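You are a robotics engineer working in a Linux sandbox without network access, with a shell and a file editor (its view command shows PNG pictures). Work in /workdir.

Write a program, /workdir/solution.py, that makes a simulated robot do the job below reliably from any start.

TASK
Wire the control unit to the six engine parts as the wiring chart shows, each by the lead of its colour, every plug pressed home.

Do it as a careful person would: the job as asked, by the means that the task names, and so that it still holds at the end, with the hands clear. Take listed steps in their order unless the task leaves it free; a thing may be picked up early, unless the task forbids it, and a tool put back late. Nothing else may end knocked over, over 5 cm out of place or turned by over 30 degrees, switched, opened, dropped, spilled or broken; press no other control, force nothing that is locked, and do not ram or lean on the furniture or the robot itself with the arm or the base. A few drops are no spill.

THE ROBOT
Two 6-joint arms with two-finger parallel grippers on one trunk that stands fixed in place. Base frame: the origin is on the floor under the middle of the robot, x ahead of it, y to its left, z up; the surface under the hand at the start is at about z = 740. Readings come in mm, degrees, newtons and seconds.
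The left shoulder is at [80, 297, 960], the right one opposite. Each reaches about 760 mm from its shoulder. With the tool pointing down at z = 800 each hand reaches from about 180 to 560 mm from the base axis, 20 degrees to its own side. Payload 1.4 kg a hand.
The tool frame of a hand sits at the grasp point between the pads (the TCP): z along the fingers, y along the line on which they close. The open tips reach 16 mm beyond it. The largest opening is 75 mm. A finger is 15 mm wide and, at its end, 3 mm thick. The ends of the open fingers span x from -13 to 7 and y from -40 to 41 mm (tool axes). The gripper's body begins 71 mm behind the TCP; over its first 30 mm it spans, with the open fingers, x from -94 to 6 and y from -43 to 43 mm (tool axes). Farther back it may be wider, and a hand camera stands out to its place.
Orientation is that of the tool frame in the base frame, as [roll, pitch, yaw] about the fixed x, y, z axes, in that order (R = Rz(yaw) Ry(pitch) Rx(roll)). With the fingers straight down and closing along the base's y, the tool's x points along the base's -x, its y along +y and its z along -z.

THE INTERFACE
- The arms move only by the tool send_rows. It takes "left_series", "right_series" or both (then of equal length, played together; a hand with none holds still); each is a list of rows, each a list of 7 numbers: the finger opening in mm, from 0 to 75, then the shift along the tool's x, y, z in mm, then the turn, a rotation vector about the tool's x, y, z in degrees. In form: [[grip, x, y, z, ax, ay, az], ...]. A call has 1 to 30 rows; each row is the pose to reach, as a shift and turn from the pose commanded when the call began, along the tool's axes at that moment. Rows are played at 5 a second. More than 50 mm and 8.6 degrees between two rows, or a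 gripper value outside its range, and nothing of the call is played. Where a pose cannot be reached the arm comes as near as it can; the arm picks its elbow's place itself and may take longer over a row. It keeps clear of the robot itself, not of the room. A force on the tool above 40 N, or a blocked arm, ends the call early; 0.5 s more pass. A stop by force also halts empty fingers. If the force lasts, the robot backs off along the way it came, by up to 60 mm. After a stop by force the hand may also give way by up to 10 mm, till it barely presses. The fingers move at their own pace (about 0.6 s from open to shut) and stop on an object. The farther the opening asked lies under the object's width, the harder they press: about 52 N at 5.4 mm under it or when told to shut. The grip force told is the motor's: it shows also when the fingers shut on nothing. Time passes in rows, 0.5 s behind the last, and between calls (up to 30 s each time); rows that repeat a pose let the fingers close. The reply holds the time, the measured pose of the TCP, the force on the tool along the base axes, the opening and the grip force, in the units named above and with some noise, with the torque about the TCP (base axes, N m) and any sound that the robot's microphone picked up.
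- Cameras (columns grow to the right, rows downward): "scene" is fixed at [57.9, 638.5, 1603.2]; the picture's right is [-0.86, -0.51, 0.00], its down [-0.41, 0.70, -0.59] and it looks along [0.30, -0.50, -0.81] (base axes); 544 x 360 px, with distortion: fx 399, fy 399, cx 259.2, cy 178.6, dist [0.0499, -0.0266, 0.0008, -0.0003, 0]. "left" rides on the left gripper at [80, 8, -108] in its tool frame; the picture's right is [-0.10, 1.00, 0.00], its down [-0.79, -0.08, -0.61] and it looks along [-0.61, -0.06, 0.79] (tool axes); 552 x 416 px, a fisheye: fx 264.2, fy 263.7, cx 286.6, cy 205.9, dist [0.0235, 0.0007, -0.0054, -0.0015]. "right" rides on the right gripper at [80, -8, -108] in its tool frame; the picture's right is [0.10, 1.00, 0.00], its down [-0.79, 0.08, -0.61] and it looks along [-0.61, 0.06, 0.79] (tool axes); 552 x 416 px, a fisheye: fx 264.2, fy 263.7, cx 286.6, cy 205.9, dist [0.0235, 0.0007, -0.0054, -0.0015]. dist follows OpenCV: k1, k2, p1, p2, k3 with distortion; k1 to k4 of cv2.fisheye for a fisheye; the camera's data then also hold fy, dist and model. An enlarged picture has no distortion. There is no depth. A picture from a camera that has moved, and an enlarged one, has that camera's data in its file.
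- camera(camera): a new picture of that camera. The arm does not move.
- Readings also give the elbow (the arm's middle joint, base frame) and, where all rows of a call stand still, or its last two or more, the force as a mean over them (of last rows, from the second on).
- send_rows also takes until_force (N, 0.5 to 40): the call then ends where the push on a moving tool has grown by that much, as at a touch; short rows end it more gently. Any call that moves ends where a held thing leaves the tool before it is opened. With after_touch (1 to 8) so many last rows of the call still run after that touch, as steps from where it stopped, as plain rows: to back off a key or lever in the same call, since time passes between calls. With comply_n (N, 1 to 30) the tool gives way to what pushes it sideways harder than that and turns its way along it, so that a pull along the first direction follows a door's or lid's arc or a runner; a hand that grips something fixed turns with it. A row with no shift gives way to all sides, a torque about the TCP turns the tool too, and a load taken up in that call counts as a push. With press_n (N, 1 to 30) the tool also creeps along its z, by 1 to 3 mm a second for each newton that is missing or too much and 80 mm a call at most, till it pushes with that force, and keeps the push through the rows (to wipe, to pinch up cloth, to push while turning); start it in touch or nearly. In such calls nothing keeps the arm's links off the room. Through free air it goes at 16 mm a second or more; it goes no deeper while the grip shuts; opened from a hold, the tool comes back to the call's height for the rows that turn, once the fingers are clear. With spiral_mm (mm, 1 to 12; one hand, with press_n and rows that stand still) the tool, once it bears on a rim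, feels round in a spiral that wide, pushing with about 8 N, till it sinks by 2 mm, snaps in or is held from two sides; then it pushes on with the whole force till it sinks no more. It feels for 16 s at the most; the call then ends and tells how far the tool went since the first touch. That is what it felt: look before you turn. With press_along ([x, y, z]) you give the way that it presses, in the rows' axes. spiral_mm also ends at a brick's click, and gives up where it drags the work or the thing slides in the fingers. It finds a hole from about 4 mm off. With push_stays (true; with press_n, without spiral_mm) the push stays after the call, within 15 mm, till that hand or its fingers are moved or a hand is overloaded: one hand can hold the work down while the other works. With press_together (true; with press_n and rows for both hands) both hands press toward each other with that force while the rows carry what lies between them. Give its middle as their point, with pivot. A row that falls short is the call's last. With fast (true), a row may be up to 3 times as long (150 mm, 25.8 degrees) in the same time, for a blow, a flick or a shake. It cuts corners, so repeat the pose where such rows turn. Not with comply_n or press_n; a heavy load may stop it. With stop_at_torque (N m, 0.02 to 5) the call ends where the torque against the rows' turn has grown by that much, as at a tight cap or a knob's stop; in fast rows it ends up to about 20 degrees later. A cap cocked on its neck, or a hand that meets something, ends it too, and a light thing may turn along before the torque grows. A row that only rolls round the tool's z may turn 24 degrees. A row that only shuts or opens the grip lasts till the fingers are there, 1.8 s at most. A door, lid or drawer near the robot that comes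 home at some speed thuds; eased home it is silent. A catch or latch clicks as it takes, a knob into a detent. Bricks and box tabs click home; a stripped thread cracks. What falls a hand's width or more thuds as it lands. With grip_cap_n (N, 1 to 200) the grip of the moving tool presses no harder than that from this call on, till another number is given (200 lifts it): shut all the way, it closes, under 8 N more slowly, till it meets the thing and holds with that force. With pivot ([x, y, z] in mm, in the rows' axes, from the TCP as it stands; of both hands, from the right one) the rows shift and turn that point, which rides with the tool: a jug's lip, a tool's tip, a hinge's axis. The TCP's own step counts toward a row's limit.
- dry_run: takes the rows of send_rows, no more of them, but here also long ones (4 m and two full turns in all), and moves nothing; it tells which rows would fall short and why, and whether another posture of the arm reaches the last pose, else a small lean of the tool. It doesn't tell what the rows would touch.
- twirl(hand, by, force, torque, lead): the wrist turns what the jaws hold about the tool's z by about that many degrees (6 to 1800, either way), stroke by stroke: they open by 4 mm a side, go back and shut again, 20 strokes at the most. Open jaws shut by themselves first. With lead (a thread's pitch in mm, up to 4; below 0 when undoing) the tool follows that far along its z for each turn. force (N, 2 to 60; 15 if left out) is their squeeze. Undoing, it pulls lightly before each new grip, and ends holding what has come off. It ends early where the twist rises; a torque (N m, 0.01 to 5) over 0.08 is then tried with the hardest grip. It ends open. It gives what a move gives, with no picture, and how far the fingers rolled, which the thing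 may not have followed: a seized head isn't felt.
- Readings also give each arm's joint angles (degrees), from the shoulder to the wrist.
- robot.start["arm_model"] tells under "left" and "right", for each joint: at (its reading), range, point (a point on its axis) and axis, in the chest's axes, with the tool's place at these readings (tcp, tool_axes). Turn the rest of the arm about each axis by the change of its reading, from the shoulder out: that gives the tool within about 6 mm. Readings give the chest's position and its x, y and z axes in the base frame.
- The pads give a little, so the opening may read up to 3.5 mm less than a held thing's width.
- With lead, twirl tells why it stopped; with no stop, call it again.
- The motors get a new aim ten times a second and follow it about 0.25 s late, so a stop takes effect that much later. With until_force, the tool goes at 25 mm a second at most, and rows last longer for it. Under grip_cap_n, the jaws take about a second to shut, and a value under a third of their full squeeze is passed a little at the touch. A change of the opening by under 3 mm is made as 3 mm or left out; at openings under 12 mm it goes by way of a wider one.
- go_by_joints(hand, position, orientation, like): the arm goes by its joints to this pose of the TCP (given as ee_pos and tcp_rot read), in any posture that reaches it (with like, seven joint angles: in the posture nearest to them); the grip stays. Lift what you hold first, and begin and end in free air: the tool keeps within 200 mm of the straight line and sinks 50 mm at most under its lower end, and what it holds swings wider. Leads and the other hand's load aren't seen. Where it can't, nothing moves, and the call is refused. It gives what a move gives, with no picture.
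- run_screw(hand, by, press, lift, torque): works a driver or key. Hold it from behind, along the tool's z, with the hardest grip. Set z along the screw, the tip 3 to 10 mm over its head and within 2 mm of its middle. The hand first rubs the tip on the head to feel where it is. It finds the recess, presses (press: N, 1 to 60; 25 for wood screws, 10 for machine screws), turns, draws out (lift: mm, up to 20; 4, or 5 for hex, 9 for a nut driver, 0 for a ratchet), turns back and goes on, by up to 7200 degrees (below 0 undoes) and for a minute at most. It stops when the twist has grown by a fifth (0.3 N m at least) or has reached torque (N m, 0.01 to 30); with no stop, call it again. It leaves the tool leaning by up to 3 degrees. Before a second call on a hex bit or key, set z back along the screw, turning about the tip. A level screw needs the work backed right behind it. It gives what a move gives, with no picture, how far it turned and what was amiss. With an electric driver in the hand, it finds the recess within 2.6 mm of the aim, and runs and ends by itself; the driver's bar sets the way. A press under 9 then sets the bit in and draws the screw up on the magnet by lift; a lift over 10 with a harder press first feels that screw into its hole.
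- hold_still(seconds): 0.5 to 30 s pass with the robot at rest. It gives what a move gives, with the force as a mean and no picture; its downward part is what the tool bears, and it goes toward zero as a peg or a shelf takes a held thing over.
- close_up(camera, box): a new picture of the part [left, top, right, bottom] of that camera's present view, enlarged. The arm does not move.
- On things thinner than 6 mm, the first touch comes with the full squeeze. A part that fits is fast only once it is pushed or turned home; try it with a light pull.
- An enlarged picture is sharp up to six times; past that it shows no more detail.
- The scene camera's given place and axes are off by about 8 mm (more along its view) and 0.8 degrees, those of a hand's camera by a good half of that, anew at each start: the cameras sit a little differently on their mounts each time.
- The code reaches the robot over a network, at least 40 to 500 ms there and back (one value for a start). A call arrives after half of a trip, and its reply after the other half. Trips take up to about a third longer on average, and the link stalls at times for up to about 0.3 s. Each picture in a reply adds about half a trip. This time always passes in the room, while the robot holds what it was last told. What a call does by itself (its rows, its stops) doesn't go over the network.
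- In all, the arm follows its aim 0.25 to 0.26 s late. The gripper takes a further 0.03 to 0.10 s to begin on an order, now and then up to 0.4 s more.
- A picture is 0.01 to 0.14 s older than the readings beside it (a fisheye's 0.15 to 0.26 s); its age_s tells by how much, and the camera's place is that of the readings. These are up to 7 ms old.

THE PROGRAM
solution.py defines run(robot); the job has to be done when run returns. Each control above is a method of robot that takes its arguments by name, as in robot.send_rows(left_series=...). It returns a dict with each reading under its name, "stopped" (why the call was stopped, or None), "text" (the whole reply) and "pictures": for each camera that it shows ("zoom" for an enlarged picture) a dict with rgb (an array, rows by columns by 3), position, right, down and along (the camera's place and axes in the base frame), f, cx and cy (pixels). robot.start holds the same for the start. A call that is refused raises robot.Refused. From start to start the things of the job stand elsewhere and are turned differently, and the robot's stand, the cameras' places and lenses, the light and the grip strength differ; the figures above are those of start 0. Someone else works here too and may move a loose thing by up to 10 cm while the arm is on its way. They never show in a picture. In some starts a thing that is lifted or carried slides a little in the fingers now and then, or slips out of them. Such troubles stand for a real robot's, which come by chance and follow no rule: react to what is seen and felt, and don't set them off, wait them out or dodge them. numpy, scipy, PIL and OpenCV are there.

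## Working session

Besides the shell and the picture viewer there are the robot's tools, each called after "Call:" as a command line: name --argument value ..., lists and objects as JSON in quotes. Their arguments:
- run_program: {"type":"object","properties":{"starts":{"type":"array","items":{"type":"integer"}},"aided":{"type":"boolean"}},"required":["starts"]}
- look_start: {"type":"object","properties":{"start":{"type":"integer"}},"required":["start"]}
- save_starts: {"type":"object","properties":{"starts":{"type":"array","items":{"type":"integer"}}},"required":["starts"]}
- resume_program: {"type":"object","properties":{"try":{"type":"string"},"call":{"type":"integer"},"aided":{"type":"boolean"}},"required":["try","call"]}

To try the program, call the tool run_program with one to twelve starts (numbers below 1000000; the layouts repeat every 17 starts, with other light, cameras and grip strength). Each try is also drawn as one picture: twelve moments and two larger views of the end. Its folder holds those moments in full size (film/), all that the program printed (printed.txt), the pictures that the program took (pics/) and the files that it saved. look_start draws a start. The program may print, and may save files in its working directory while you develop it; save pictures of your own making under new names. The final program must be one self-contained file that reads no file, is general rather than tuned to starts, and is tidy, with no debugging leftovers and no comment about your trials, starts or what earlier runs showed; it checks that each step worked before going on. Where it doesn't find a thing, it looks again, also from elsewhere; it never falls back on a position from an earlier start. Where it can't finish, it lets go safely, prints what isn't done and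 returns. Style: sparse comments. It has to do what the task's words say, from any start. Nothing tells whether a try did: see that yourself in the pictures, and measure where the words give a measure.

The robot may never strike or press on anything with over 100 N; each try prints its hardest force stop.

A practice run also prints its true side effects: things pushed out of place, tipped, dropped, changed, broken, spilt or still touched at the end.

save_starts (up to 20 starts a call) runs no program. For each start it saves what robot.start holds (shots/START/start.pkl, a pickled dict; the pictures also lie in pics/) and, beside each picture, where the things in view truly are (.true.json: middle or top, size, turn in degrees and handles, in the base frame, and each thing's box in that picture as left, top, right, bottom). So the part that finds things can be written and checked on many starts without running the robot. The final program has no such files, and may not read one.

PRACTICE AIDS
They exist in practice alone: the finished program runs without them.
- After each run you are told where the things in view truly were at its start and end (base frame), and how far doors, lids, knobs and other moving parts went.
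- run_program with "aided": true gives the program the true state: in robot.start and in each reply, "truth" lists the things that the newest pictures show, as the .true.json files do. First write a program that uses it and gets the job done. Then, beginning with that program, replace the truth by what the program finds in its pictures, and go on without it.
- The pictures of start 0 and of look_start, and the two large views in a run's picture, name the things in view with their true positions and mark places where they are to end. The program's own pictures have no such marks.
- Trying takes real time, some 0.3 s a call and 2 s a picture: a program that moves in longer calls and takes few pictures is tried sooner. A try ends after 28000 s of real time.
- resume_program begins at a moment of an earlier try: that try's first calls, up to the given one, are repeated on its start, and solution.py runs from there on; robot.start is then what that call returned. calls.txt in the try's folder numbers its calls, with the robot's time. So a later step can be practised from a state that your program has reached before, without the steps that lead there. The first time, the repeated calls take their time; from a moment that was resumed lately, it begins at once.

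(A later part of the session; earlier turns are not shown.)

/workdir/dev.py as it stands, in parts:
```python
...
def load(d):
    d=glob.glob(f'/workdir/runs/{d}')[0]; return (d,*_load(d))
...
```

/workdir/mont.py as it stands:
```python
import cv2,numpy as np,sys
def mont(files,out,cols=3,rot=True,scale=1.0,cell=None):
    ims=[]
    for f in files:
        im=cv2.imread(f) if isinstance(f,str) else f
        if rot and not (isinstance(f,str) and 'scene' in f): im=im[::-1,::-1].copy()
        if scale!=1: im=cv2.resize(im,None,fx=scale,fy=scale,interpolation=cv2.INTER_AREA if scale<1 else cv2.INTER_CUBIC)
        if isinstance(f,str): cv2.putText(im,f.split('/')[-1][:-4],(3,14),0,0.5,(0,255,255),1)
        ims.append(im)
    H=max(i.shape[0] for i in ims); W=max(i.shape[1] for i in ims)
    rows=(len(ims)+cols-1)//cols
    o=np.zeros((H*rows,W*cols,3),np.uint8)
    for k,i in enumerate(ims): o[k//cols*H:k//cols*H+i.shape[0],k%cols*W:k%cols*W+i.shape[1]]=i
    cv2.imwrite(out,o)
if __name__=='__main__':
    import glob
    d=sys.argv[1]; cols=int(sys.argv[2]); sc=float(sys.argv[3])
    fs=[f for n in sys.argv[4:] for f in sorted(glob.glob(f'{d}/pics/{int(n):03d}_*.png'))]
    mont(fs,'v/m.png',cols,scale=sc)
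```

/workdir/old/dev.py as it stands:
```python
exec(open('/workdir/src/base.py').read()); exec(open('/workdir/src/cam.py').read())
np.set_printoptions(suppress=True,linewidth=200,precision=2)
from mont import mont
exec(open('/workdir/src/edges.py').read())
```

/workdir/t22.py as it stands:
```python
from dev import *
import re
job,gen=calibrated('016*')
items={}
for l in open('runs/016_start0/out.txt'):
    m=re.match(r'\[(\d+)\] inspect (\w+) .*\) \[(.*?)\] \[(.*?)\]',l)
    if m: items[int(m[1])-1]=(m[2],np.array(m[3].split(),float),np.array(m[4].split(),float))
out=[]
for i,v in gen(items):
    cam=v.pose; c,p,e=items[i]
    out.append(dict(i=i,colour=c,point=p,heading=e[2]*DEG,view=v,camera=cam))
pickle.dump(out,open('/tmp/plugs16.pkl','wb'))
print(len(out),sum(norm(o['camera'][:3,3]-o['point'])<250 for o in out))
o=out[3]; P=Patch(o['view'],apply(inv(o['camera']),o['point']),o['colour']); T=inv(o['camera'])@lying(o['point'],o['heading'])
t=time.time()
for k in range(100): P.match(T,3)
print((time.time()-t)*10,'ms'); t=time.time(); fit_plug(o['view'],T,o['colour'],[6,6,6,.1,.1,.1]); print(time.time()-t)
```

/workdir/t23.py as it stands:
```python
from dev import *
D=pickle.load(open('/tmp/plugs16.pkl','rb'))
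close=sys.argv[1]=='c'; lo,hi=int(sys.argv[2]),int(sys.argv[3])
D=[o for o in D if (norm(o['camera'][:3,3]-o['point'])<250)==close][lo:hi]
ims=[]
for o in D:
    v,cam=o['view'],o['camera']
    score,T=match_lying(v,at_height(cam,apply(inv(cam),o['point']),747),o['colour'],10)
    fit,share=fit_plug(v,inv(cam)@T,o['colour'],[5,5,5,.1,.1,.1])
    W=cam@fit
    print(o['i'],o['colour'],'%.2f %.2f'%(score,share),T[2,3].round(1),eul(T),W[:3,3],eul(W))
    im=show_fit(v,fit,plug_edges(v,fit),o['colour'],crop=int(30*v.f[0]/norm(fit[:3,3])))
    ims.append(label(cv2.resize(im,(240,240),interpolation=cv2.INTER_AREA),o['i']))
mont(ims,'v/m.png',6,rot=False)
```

```bash
cd /workdir; sed -i "s/^pickle.dump(out,/for a in job.arms: a.robot=None\npickle.dump(out,/" t22.py; python3 t22.py && python3 t23.py c 0 48
```

```text
117 48
3.150002956390381 ms
0.07514405250549316
35 white 0.66 0.91 747.0 [ -0.   0. -79.] [384.61 303.34 747.2 ] [ -0.32  -0.52 -75.11]
37 white 0.63 0.81 746.9 [ -0.   0. -79.] [384.78 303.56 746.99] [ -0.18  -0.6  -74.86]
77 white 0.67 0.71 748.0 [ -0.   0. -19.] [428.51  40.97 749.74] [  0.57   2.78 -17.71]
79 white 0.68 0.65 747.0 [  0.   0. -18.] [428.89  40.85 749.51] [ -0.55   2.76 -17.41]
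146 red 0.66 0.88 746.9 [ -0.   0. 117.] [364.78 165.94 745.39] [ -0.06  -1.13 115.34]
148 red 0.52 0.88 747.1 [ -0.   0. 113.] [364.92 165.49 745.89] [  0.2   -1.14 115.34]
163 red 0.56 0.89 748.3 [-0.  7. 42.] [349.53 125.26 744.96] [ 0.22  1.55 39.69]
165 red 0.55 0.98 748.3 [ 0.  7. 38.] [349.95 125.1  745.7 ] [-0.64  1.63 39.6 ]
217 red 0.64 0.87 747.0 [ 0. -0. 53.] [417.73 194.85 745.3 ] [-1.8  -0.23 55.53]
219 red 0.60 0.93 747.0 [ 0. -0. 57.] [418.92 195.83 744.9 ] [ 0.8  -0.36 55.87]
276 blue 0.64 0.78 746.9 [ -0.   0. 109.] [351.84  21.2  747.38] [  0.38   0.69 107.31]
278 blue 0.48 0.92 747.0 [ -0.   0. 105.] [350.57  24.55 745.51] [ -0.98  -1.02 107.33]
293 blue 0.67 0.91 747.0 [ 0. -0. 79.] [387.82 136.86 747.48] [ 1.06  0.36 78.6 ]
295 blue 0.62 0.90 747.0 [ 0. -0. 79.] [387.7  135.18 746.95] [ 0.89  0.38 78.28]
323 blue 0.65 0.82 748.1 [ 0. 12. 45.] [409.6  243.19 749.35] [ 0.68 12.89 43.38]
325 blue 0.61 0.95 747.0 [-0. 12. 45.] [411.67 244.49 747.12] [ 0.8 11.9 43.8]
334 yellow 0.68 0.87 747.0 [-0.  0. 93.] [304.52 -18.04 747.19] [-1.48 -0.42 94.94]
336 yellow 0.57 0.82 747.1 [-0.  0. 93.] [304.36 -18.54 747.67] [-1.21 -0.61 94.79]
384 yellow 0.70 0.82 746.9 [ 0.  0. 52.] [367.96 -28.68 747.49] [ 0.45  1.45 52.09]
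386 yellow 0.53 0.82 748.6 [12.  0. 53.] [366.03 -26.74 746.69] [ 1.36  0.33 52.71]
453 orange 0.37 0.59 748.2 [  0.   7. -98.] [305.85 117.91 747.77] [  -0.31    3.53 -100.2 ]
467 orange 0.31 0.67 746.9 [   0.   -0. -102.] [305.62 117.22 746.81] [ -0.07  -0.92 -99.11]
475 green 0.71 0.98 746.9 [  0.   0. -82.] [288.35 337.33 745.72] [  0.6   -1.51 -81.26]
477 green 0.64 0.88 746.9 [  0.   0. -82.] [288.23 336.72 746.1 ] [ -0.42  -1.25 -81.58]
545 green 0.62 0.78 747.0 [ -0.   0. -57.] [371.34 318.8  747.03] [ -0.42   0.41 -54.08]
547 green 0.59 0.82 747.1 [ -0.   0. -53.] [372.05 318.15 745.78] [  1.59  -0.05 -53.61]
615 white 0.72 0.89 746.0 [  0.   0. -33.] [374.47  38.25 747.71] [  0.76  -1.36 -33.39]
617 white 0.71 0.87 747.0 [ -0.   0. -33.] [374.22  38.29 748.32] [ -0.17  -1.32 -33.71]
677 white 0.71 0.84 747.1 [ -0.   0. -22.] [387.01  42.13 747.98] [ -0.32   0.4  -21.27]
679 white 0.65 0.85 747.0 [ -0.   0. -18.] [385.    44.6  747.85] [  0.18   0.46 -20.71]
707 white 0.64 0.80 747.0 [ 0.  0. 30.] [429.83 278.09 746.87] [ 0.35 -0.08 32.44]
709 white 0.56 0.87 747.0 [ 0.  0. 30.] [430.38 278.3  746.6 ] [ 0.24 -0.13 32.36]
761 red 0.28 0.69 748.2 [ 0.  7. 60.] [412.17 167.64 748.69] [ 0.41  6.2  57.35]
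769 red 0.31 0.65 746.9 [ 0.  0. 33.] [394.21 194.39 747.94] [-0.01  1.82 37.77]
777 blue 0.58 0.93 747.1 [ 0. 12. 75.] [396.37 236.36 747.35] [-1.29 11.97 73.5 ]
779 blue 0.61 0.84 747.0 [ 0. 12. 75.] [397.08 235.34 747.17] [ 0.83 12.04 73.42]
787 blue 0.56 0.95 748.2 [ 0. 12. 75.] [396.65 234.92 747.79] [-1.07 12.41 73.44]
789 blue 0.65 0.89 747.1 [ 0. 12. 75.] [397.57 236.12 746.83] [ 0.23 12.05 73.39]
842 yellow 0.67 0.87 747.1 [ 0. -0. 83.] [253.1   -9.38 749.09] [-0.91 -0.64 83.65]
844 yellow 0.64 0.82 747.1 [ 0.  0. 83.] [252.86  -9.58 749.43] [ 0.94  0.48 84.95]
913 yellow 0.63 0.88 747.0 [ 0.  0. 11.] [414.5  -43.97 747.9 ] [ 0.21  0.59 11.77]
915 yellow 0.64 0.83 747.0 [ 0.  0. 11.] [414.08 -44.97 748.01] [-0.14  1.45 11.69]
989 orange 0.40 0.76 747.0 [ -0.   0. -68.] [342.81  77.01 748.29] [ -0.48   0.15 -70.59]
991 orange 0.33 0.63 746.9 [ -0.   0. -72.] [344.58  76.4  747.11] [  1.31  -0.49 -70.72]
1053 orange 0.32 0.81 750.1 [ 25.   0. -15.] [370.08  87.1  749.95] [ 23.23   0.19 -14.06]
1061 green 0.70 0.87 747.0 [ -0.   0. -87.] [243.93 332.11 747.4 ] [ -0.32  -2.32 -84.4 ]
1063 green 0.72 0.94 747.0 [  0.   0. -87.] [243.97 329.62 745.69] [ -0.    -2.76 -84.49]
1132 green 0.67 0.89 754.9 [-0. -5.  0.] [376.95 318.88 754.92] [ 4.77 -8.73  1.96]
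```

View /workdir/v/m.png

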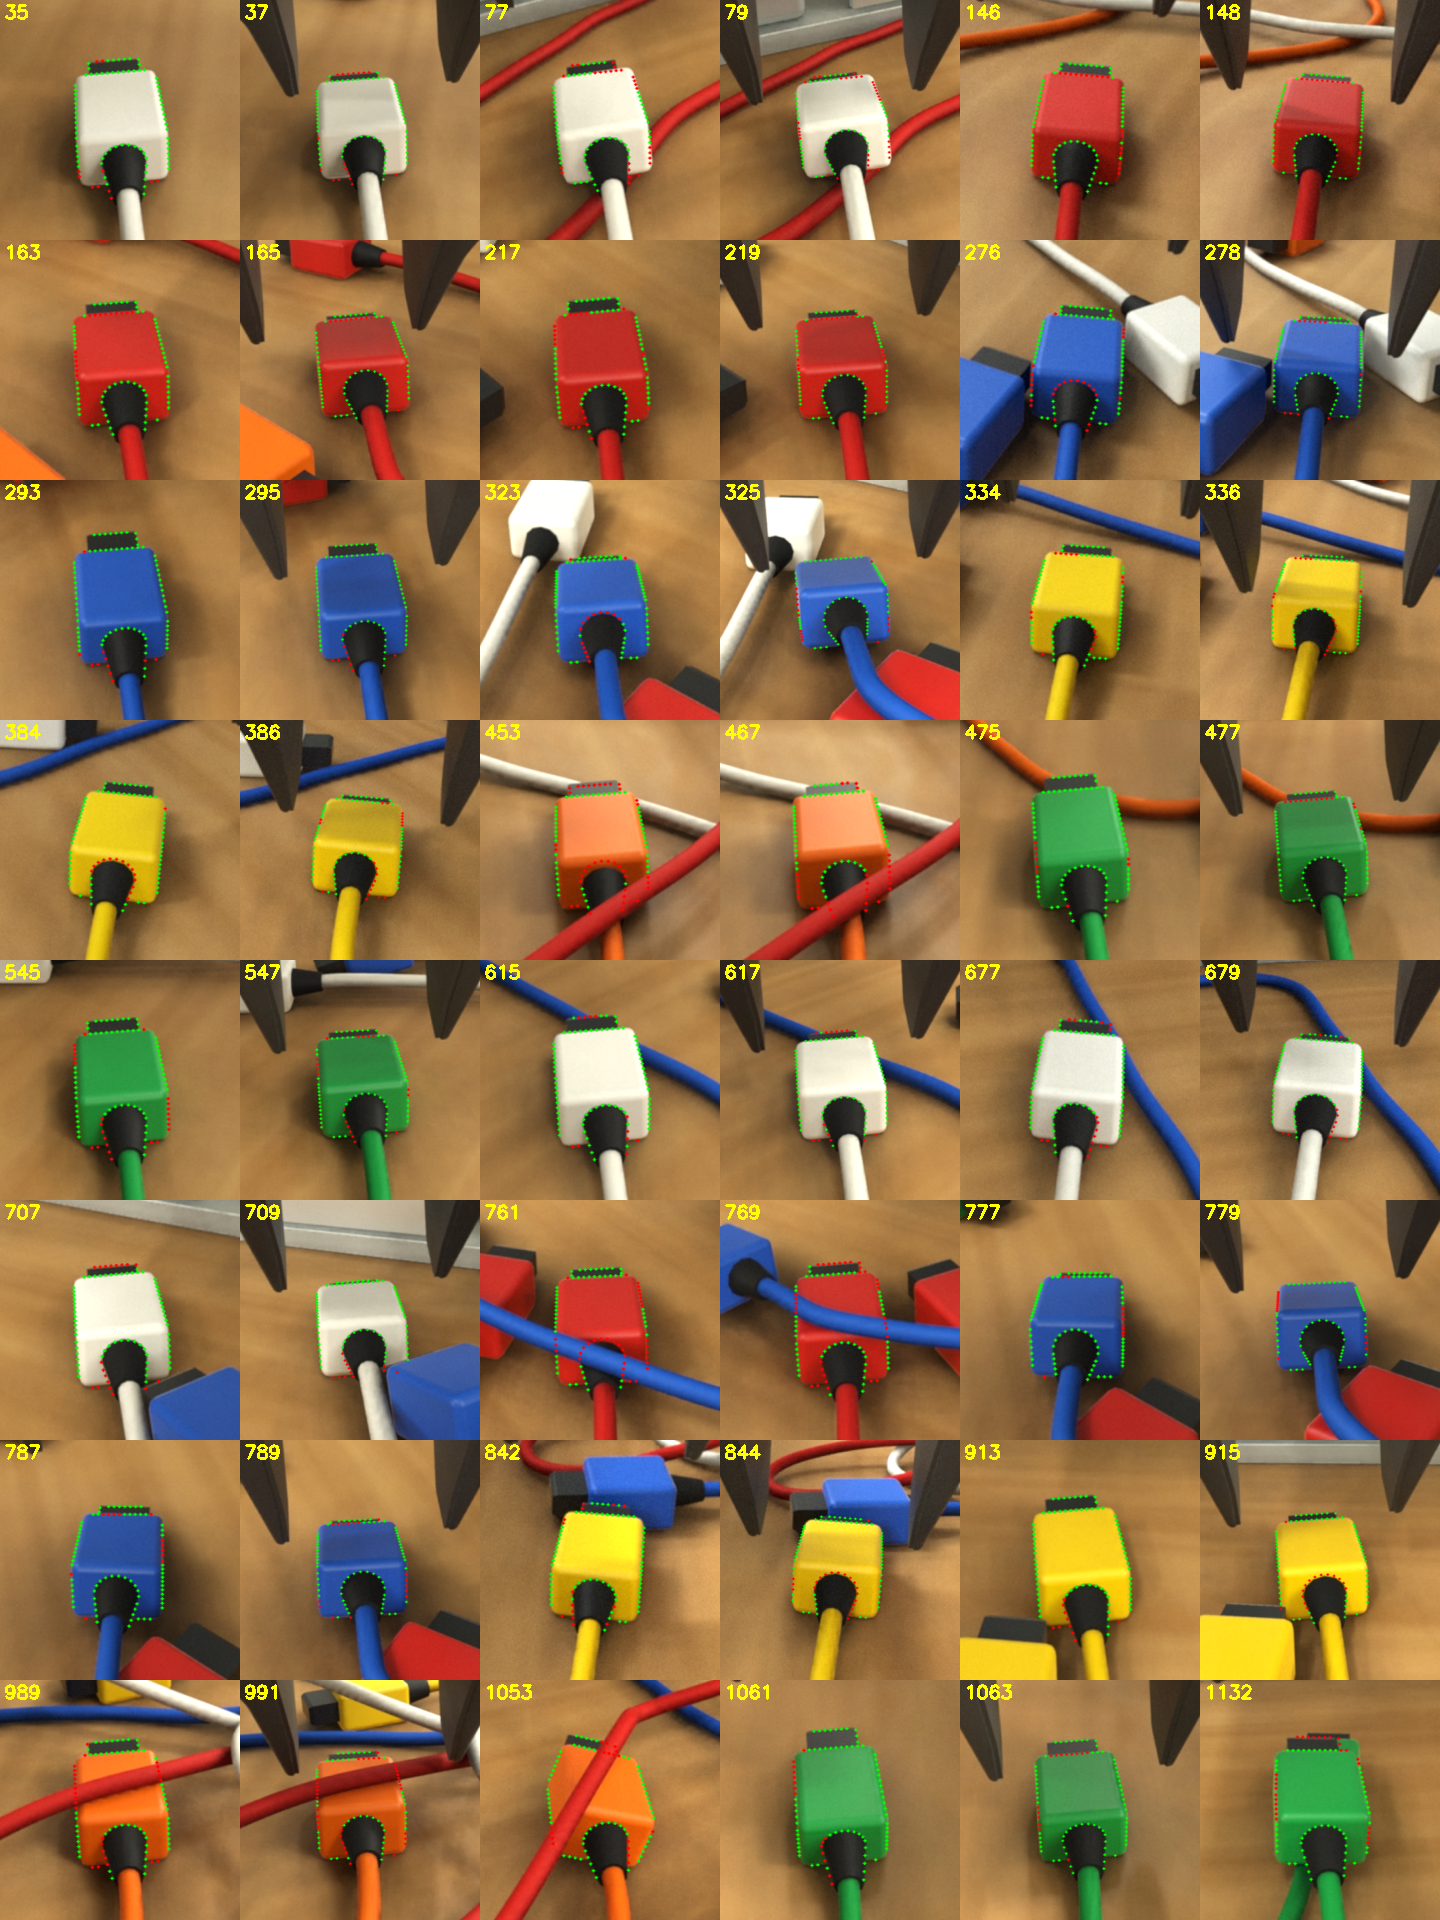

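```bash
cd /workdir; python3 t23.py f 27 69 | cut -c1-110
```

```text
459 orange -0.67 0.17 748.2 [ 0.  7. 30.] [320.14 180.87 748.33] [-0.83  6.58 28.97]
460 orange -0.50 0.06 755.1 [58. 25. 64.] [305.33 148.42 754.48] [59.2  25.65 66.18]
463 orange -0.47 0.10 752.7 [70.  5. 67.] [313.28 153.21 752.87] [70.69  6.03 69.91]
464 orange -0.69 0.19 745.6 [-0. -0. 30.] [322.47 182.25 745.28] [-0.68  0.11 30.42]
465 orange -0.60 0.14 752.1 [ -0. -12. -15.] [347.84 215.64 752.03] [  1.09 -13.19 -15.22]
472 green 0.72 0.59 750.7 [ 12.  12. -75.] [285.65 341.98 751.49] [  8.88  10.17 -76.49]
473 green 0.71 0.48 752.8 [-50.   7. -75.] [241.12 334.77 752.27] [-45.79   4.63 -76.49]
542 green 0.64 0.68 749.1 [ -0.  12. -49.] [370.31 319.28 747.09] [  6.53   8.   -49.93]
543 green 0.76 0.73 751.5 [-50.   0. -79.] [241.56 333.26 750.5 ] [-45.65  -3.68 -78.76]
612 white 0.77 0.98 747.0 [  0.   0. -33.] [375.02  40.32 746.97] [ -1.57  -1.77 -34.28]
613 white 0.70 0.98 746.7 [ 0.  0. 26.] [432.92 280.29 747.12] [ 1.27  0.17 28.43]
671 white 0.44 0.04 749.7 [ 0. 12. 75.] [ 209.84 -518.8   749.96] [-0.09 12.04 75.07]
674 white 0.74 0.99 747.0 [  0.   0. -22.] [386.93  43.82 746.97] [ -0.77  -0.35 -21.36]
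675 white -0.20 0.14 746.2 [  0.   0. -75.] [506.27 146.36 746.03] [  0.05   2.21 -77.17]
705 white 0.73 0.98 746.2 [ 0.  0. 30.] [431.17 279.69 745.99] [ 1.42 -0.38 32.84]
758 red 0.41 0.52 750.1 [25. -0. 60.] [410.39 168.23 750.23] [19.98 -1.28 61.12]
759 red 0.36 0.79 747.9 [ 0.  5. 37.] [394.47 194.56 746.98] [ 1.97  1.7  38.57]
766 red 0.43 0.49 750.1 [25. -0. 60.] [409.57 166.79 750.63] [20.54 -2.09 61.23]
767 red 0.36 0.78 747.0 [ 0.  0. 37.] [394.05 193.28 746.84] [ 1.94  1.57 38.35]
774 blue 0.67 0.97 750.7 [12. 12. 75.] [396.61 232.56 747.73] [ 4.71 12.01 73.42]
775 blue 0.64 0.58 750.5 [ 13.   7. 180.] [262.21  18.82 748.56] [  11.67    6.17 -179.97]
784 blue 0.67 0.95 750.7 [12. 12. 75.] [396.42 232.51 747.59] [ 4.9  11.96 73.47]
785 blue 0.62 0.41 752.4 [ -50.    5. -176.] [260.28  19.5  753.72] [ -49.94    8.01 -177.88]
838 yellow 0.73 0.93 748.6 [12.  0. 45.] [370.74 -32.4  746.62] [ 4.44 -0.79 44.96]
839 yellow 0.69 0.51 750.7 [ 12. -12.  90.] [252.48 -12.29 748.8 ] [ 12.2  -11.75  89.01]
909 yellow 0.67 0.89 748.2 [ 0.  7. 12.] [415.76 -39.02 747.16] [ 0.82  0.99 11.95]
910 yellow 0.66 0.89 748.2 [-0.  7. -0.] [371.89 -27.61 751.59] [ 0.11  5.33 -0.83]
980 orange 0.48 0.90 747.0 [ -0.   0. -68.] [344.38  77.71 746.19] [ -0.14  -0.4  -70.4 ]
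981 orange -0.37 0.09 752.9 [62. 12. 94.] [333.44 109.58 753.86] [62.9  10.51 91.31]
982 orange -0.65 0.13 753.6 [25. 32. 34.] [323.42 155.86 753.31] [25.32 32.73 35.57]
985 orange -0.42 0.28 754.5 [70. 25. 90.] [334.47 112.45 755.65] [68.36 27.07 94.09]
986 orange -0.69 0.05 743.9 [ -0.   0. -60.] [336.92 166.39 744.62] [ -0.17   0.09 -61.63]
987 orange -0.67 0.06 747.0 [ -0.   0. -11.] [337.08 212.61 747.47] [ -0.88   0.33 -11.82]
1044 orange 0.33 0.86 750.1 [ 25.   0. -15.] [369.81  87.96 748.67] [ 22.01  -0.45 -14.49]
1045 orange -0.49 0.10 747.9 [  0.   5. 173.] [334.46  94.32 748.12] [ -2.1    5.35 172.78]
1046 orange -0.65 0.17 751.4 [-0. 25. -8.] [301.39 119.15 752.06] [-1.95 24.89 -5.31]
1049 orange -0.45 0.27 751.1 [ 90.  -7. -27.] [335.69 104.33 751.37] [ 93.03  -7.21 -26.48]
1050 orange -0.59 0.14 753.9 [ -50.   12. -150.] [371.44 -24.95 755.4 ] [ -50.37   10.79 -147.74]
1051 orange -0.67 0.15 751.7 [-0. 32. -4.] [303.05 120.3  751.95] [-0.62 31.75 -4.1 ]
1058 green 0.65 0.69 747.9 [ -0.   5. -52.] [371.63 318.48 747.02] [  0.66  -0.1  -53.64]
1059 green 0.69 0.69 753.8 [-50. -12. -86.] [242.77 333.74 749.32] [-44.93  -5.26 -84.15]
1128 green 0.54 0.87 756.0 [0. 0. 0.] [373.92 322.13 756.49] [ 4.87 -7.97  2.74]
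```

```bash
cd /workdir; python3 - <<'E'
from dev import *
d,start,calls=load('016*')
for i,(n,kw,r) in enumerate(calls):
    if r.get('heard') or r.get('stopped'): print(i,repr(r.get('heard')),r['stopped'],[l for l in r['text'].split('\n') if 'heard' in l or 'back' in l or 'way' in l])
print(calls[64][2].keys())
E
grep -n "SEATED" -B8 runs/016_start0/out.txt | cut -c1-150
```

```text
64 'snap' stopped in row 11 (left hand): the arm was blocked; the commanded pose is now the measured one ['heard: snap']
65 'pop' None ['heard: pop']
312 None stopped in row 8 (left hand): the arm was blocked; the commanded pose is now the measured one []
696 'snap' None ['heard: snap']
dict_keys(['stopped', 'text', 'time_s', 'left_ee_pos', 'left_tcp_rot', 'left_force', 'left_ft_torque', 'left_width', 'left_gripper_force', 'left_joint angles', 'left_elbow', 'right_ee_pos', 'right_tcp_rot', 'right_force', 'right_ft_torque', 'right_width', 'right_gripper_force', 'right_joint angles', 'right_elbow', "left joints allow a turn about the tool's z of", 'chest position', 'chest axes', 'heard', 'stops so far', 'stopped in row 11 (left hand)', 'pictures'])
746-[695] press 5 [ 4.53 -2.07  0.2 ] [-8.8 -2.6  1.7] None
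747-[696] held 0.57 0.69 [-0.08  0.05  0.02 -0.14  0.08  0.12]
748-[696] bench 0.84 [ 2.03 -2.38  0.11  0.06 -0.01 -0.08]
749-[696] nose [ 4.17 -0.42 -0.3  -0.03 -0.08 -0.02] [-8.8 -2.6  1.7]
750-[697] press 28.0 [ 6.06  1.71 -0.64] [-1.8  0.6  1.2] snap
751-[698] held 0.57 0.7 [-0.22 -0.08  0.04  0.09  0.14 -0.23]
752-[698] bench 0.84 [-1.75  1.58 -0.41 -0.03 -0.1  -0.18]
753-[698] nose [11.91 -0.37 -0.25  0.96 -0.46 -0.57] [-1.8  0.6  1.2]
754:[700] SEATED 6
```

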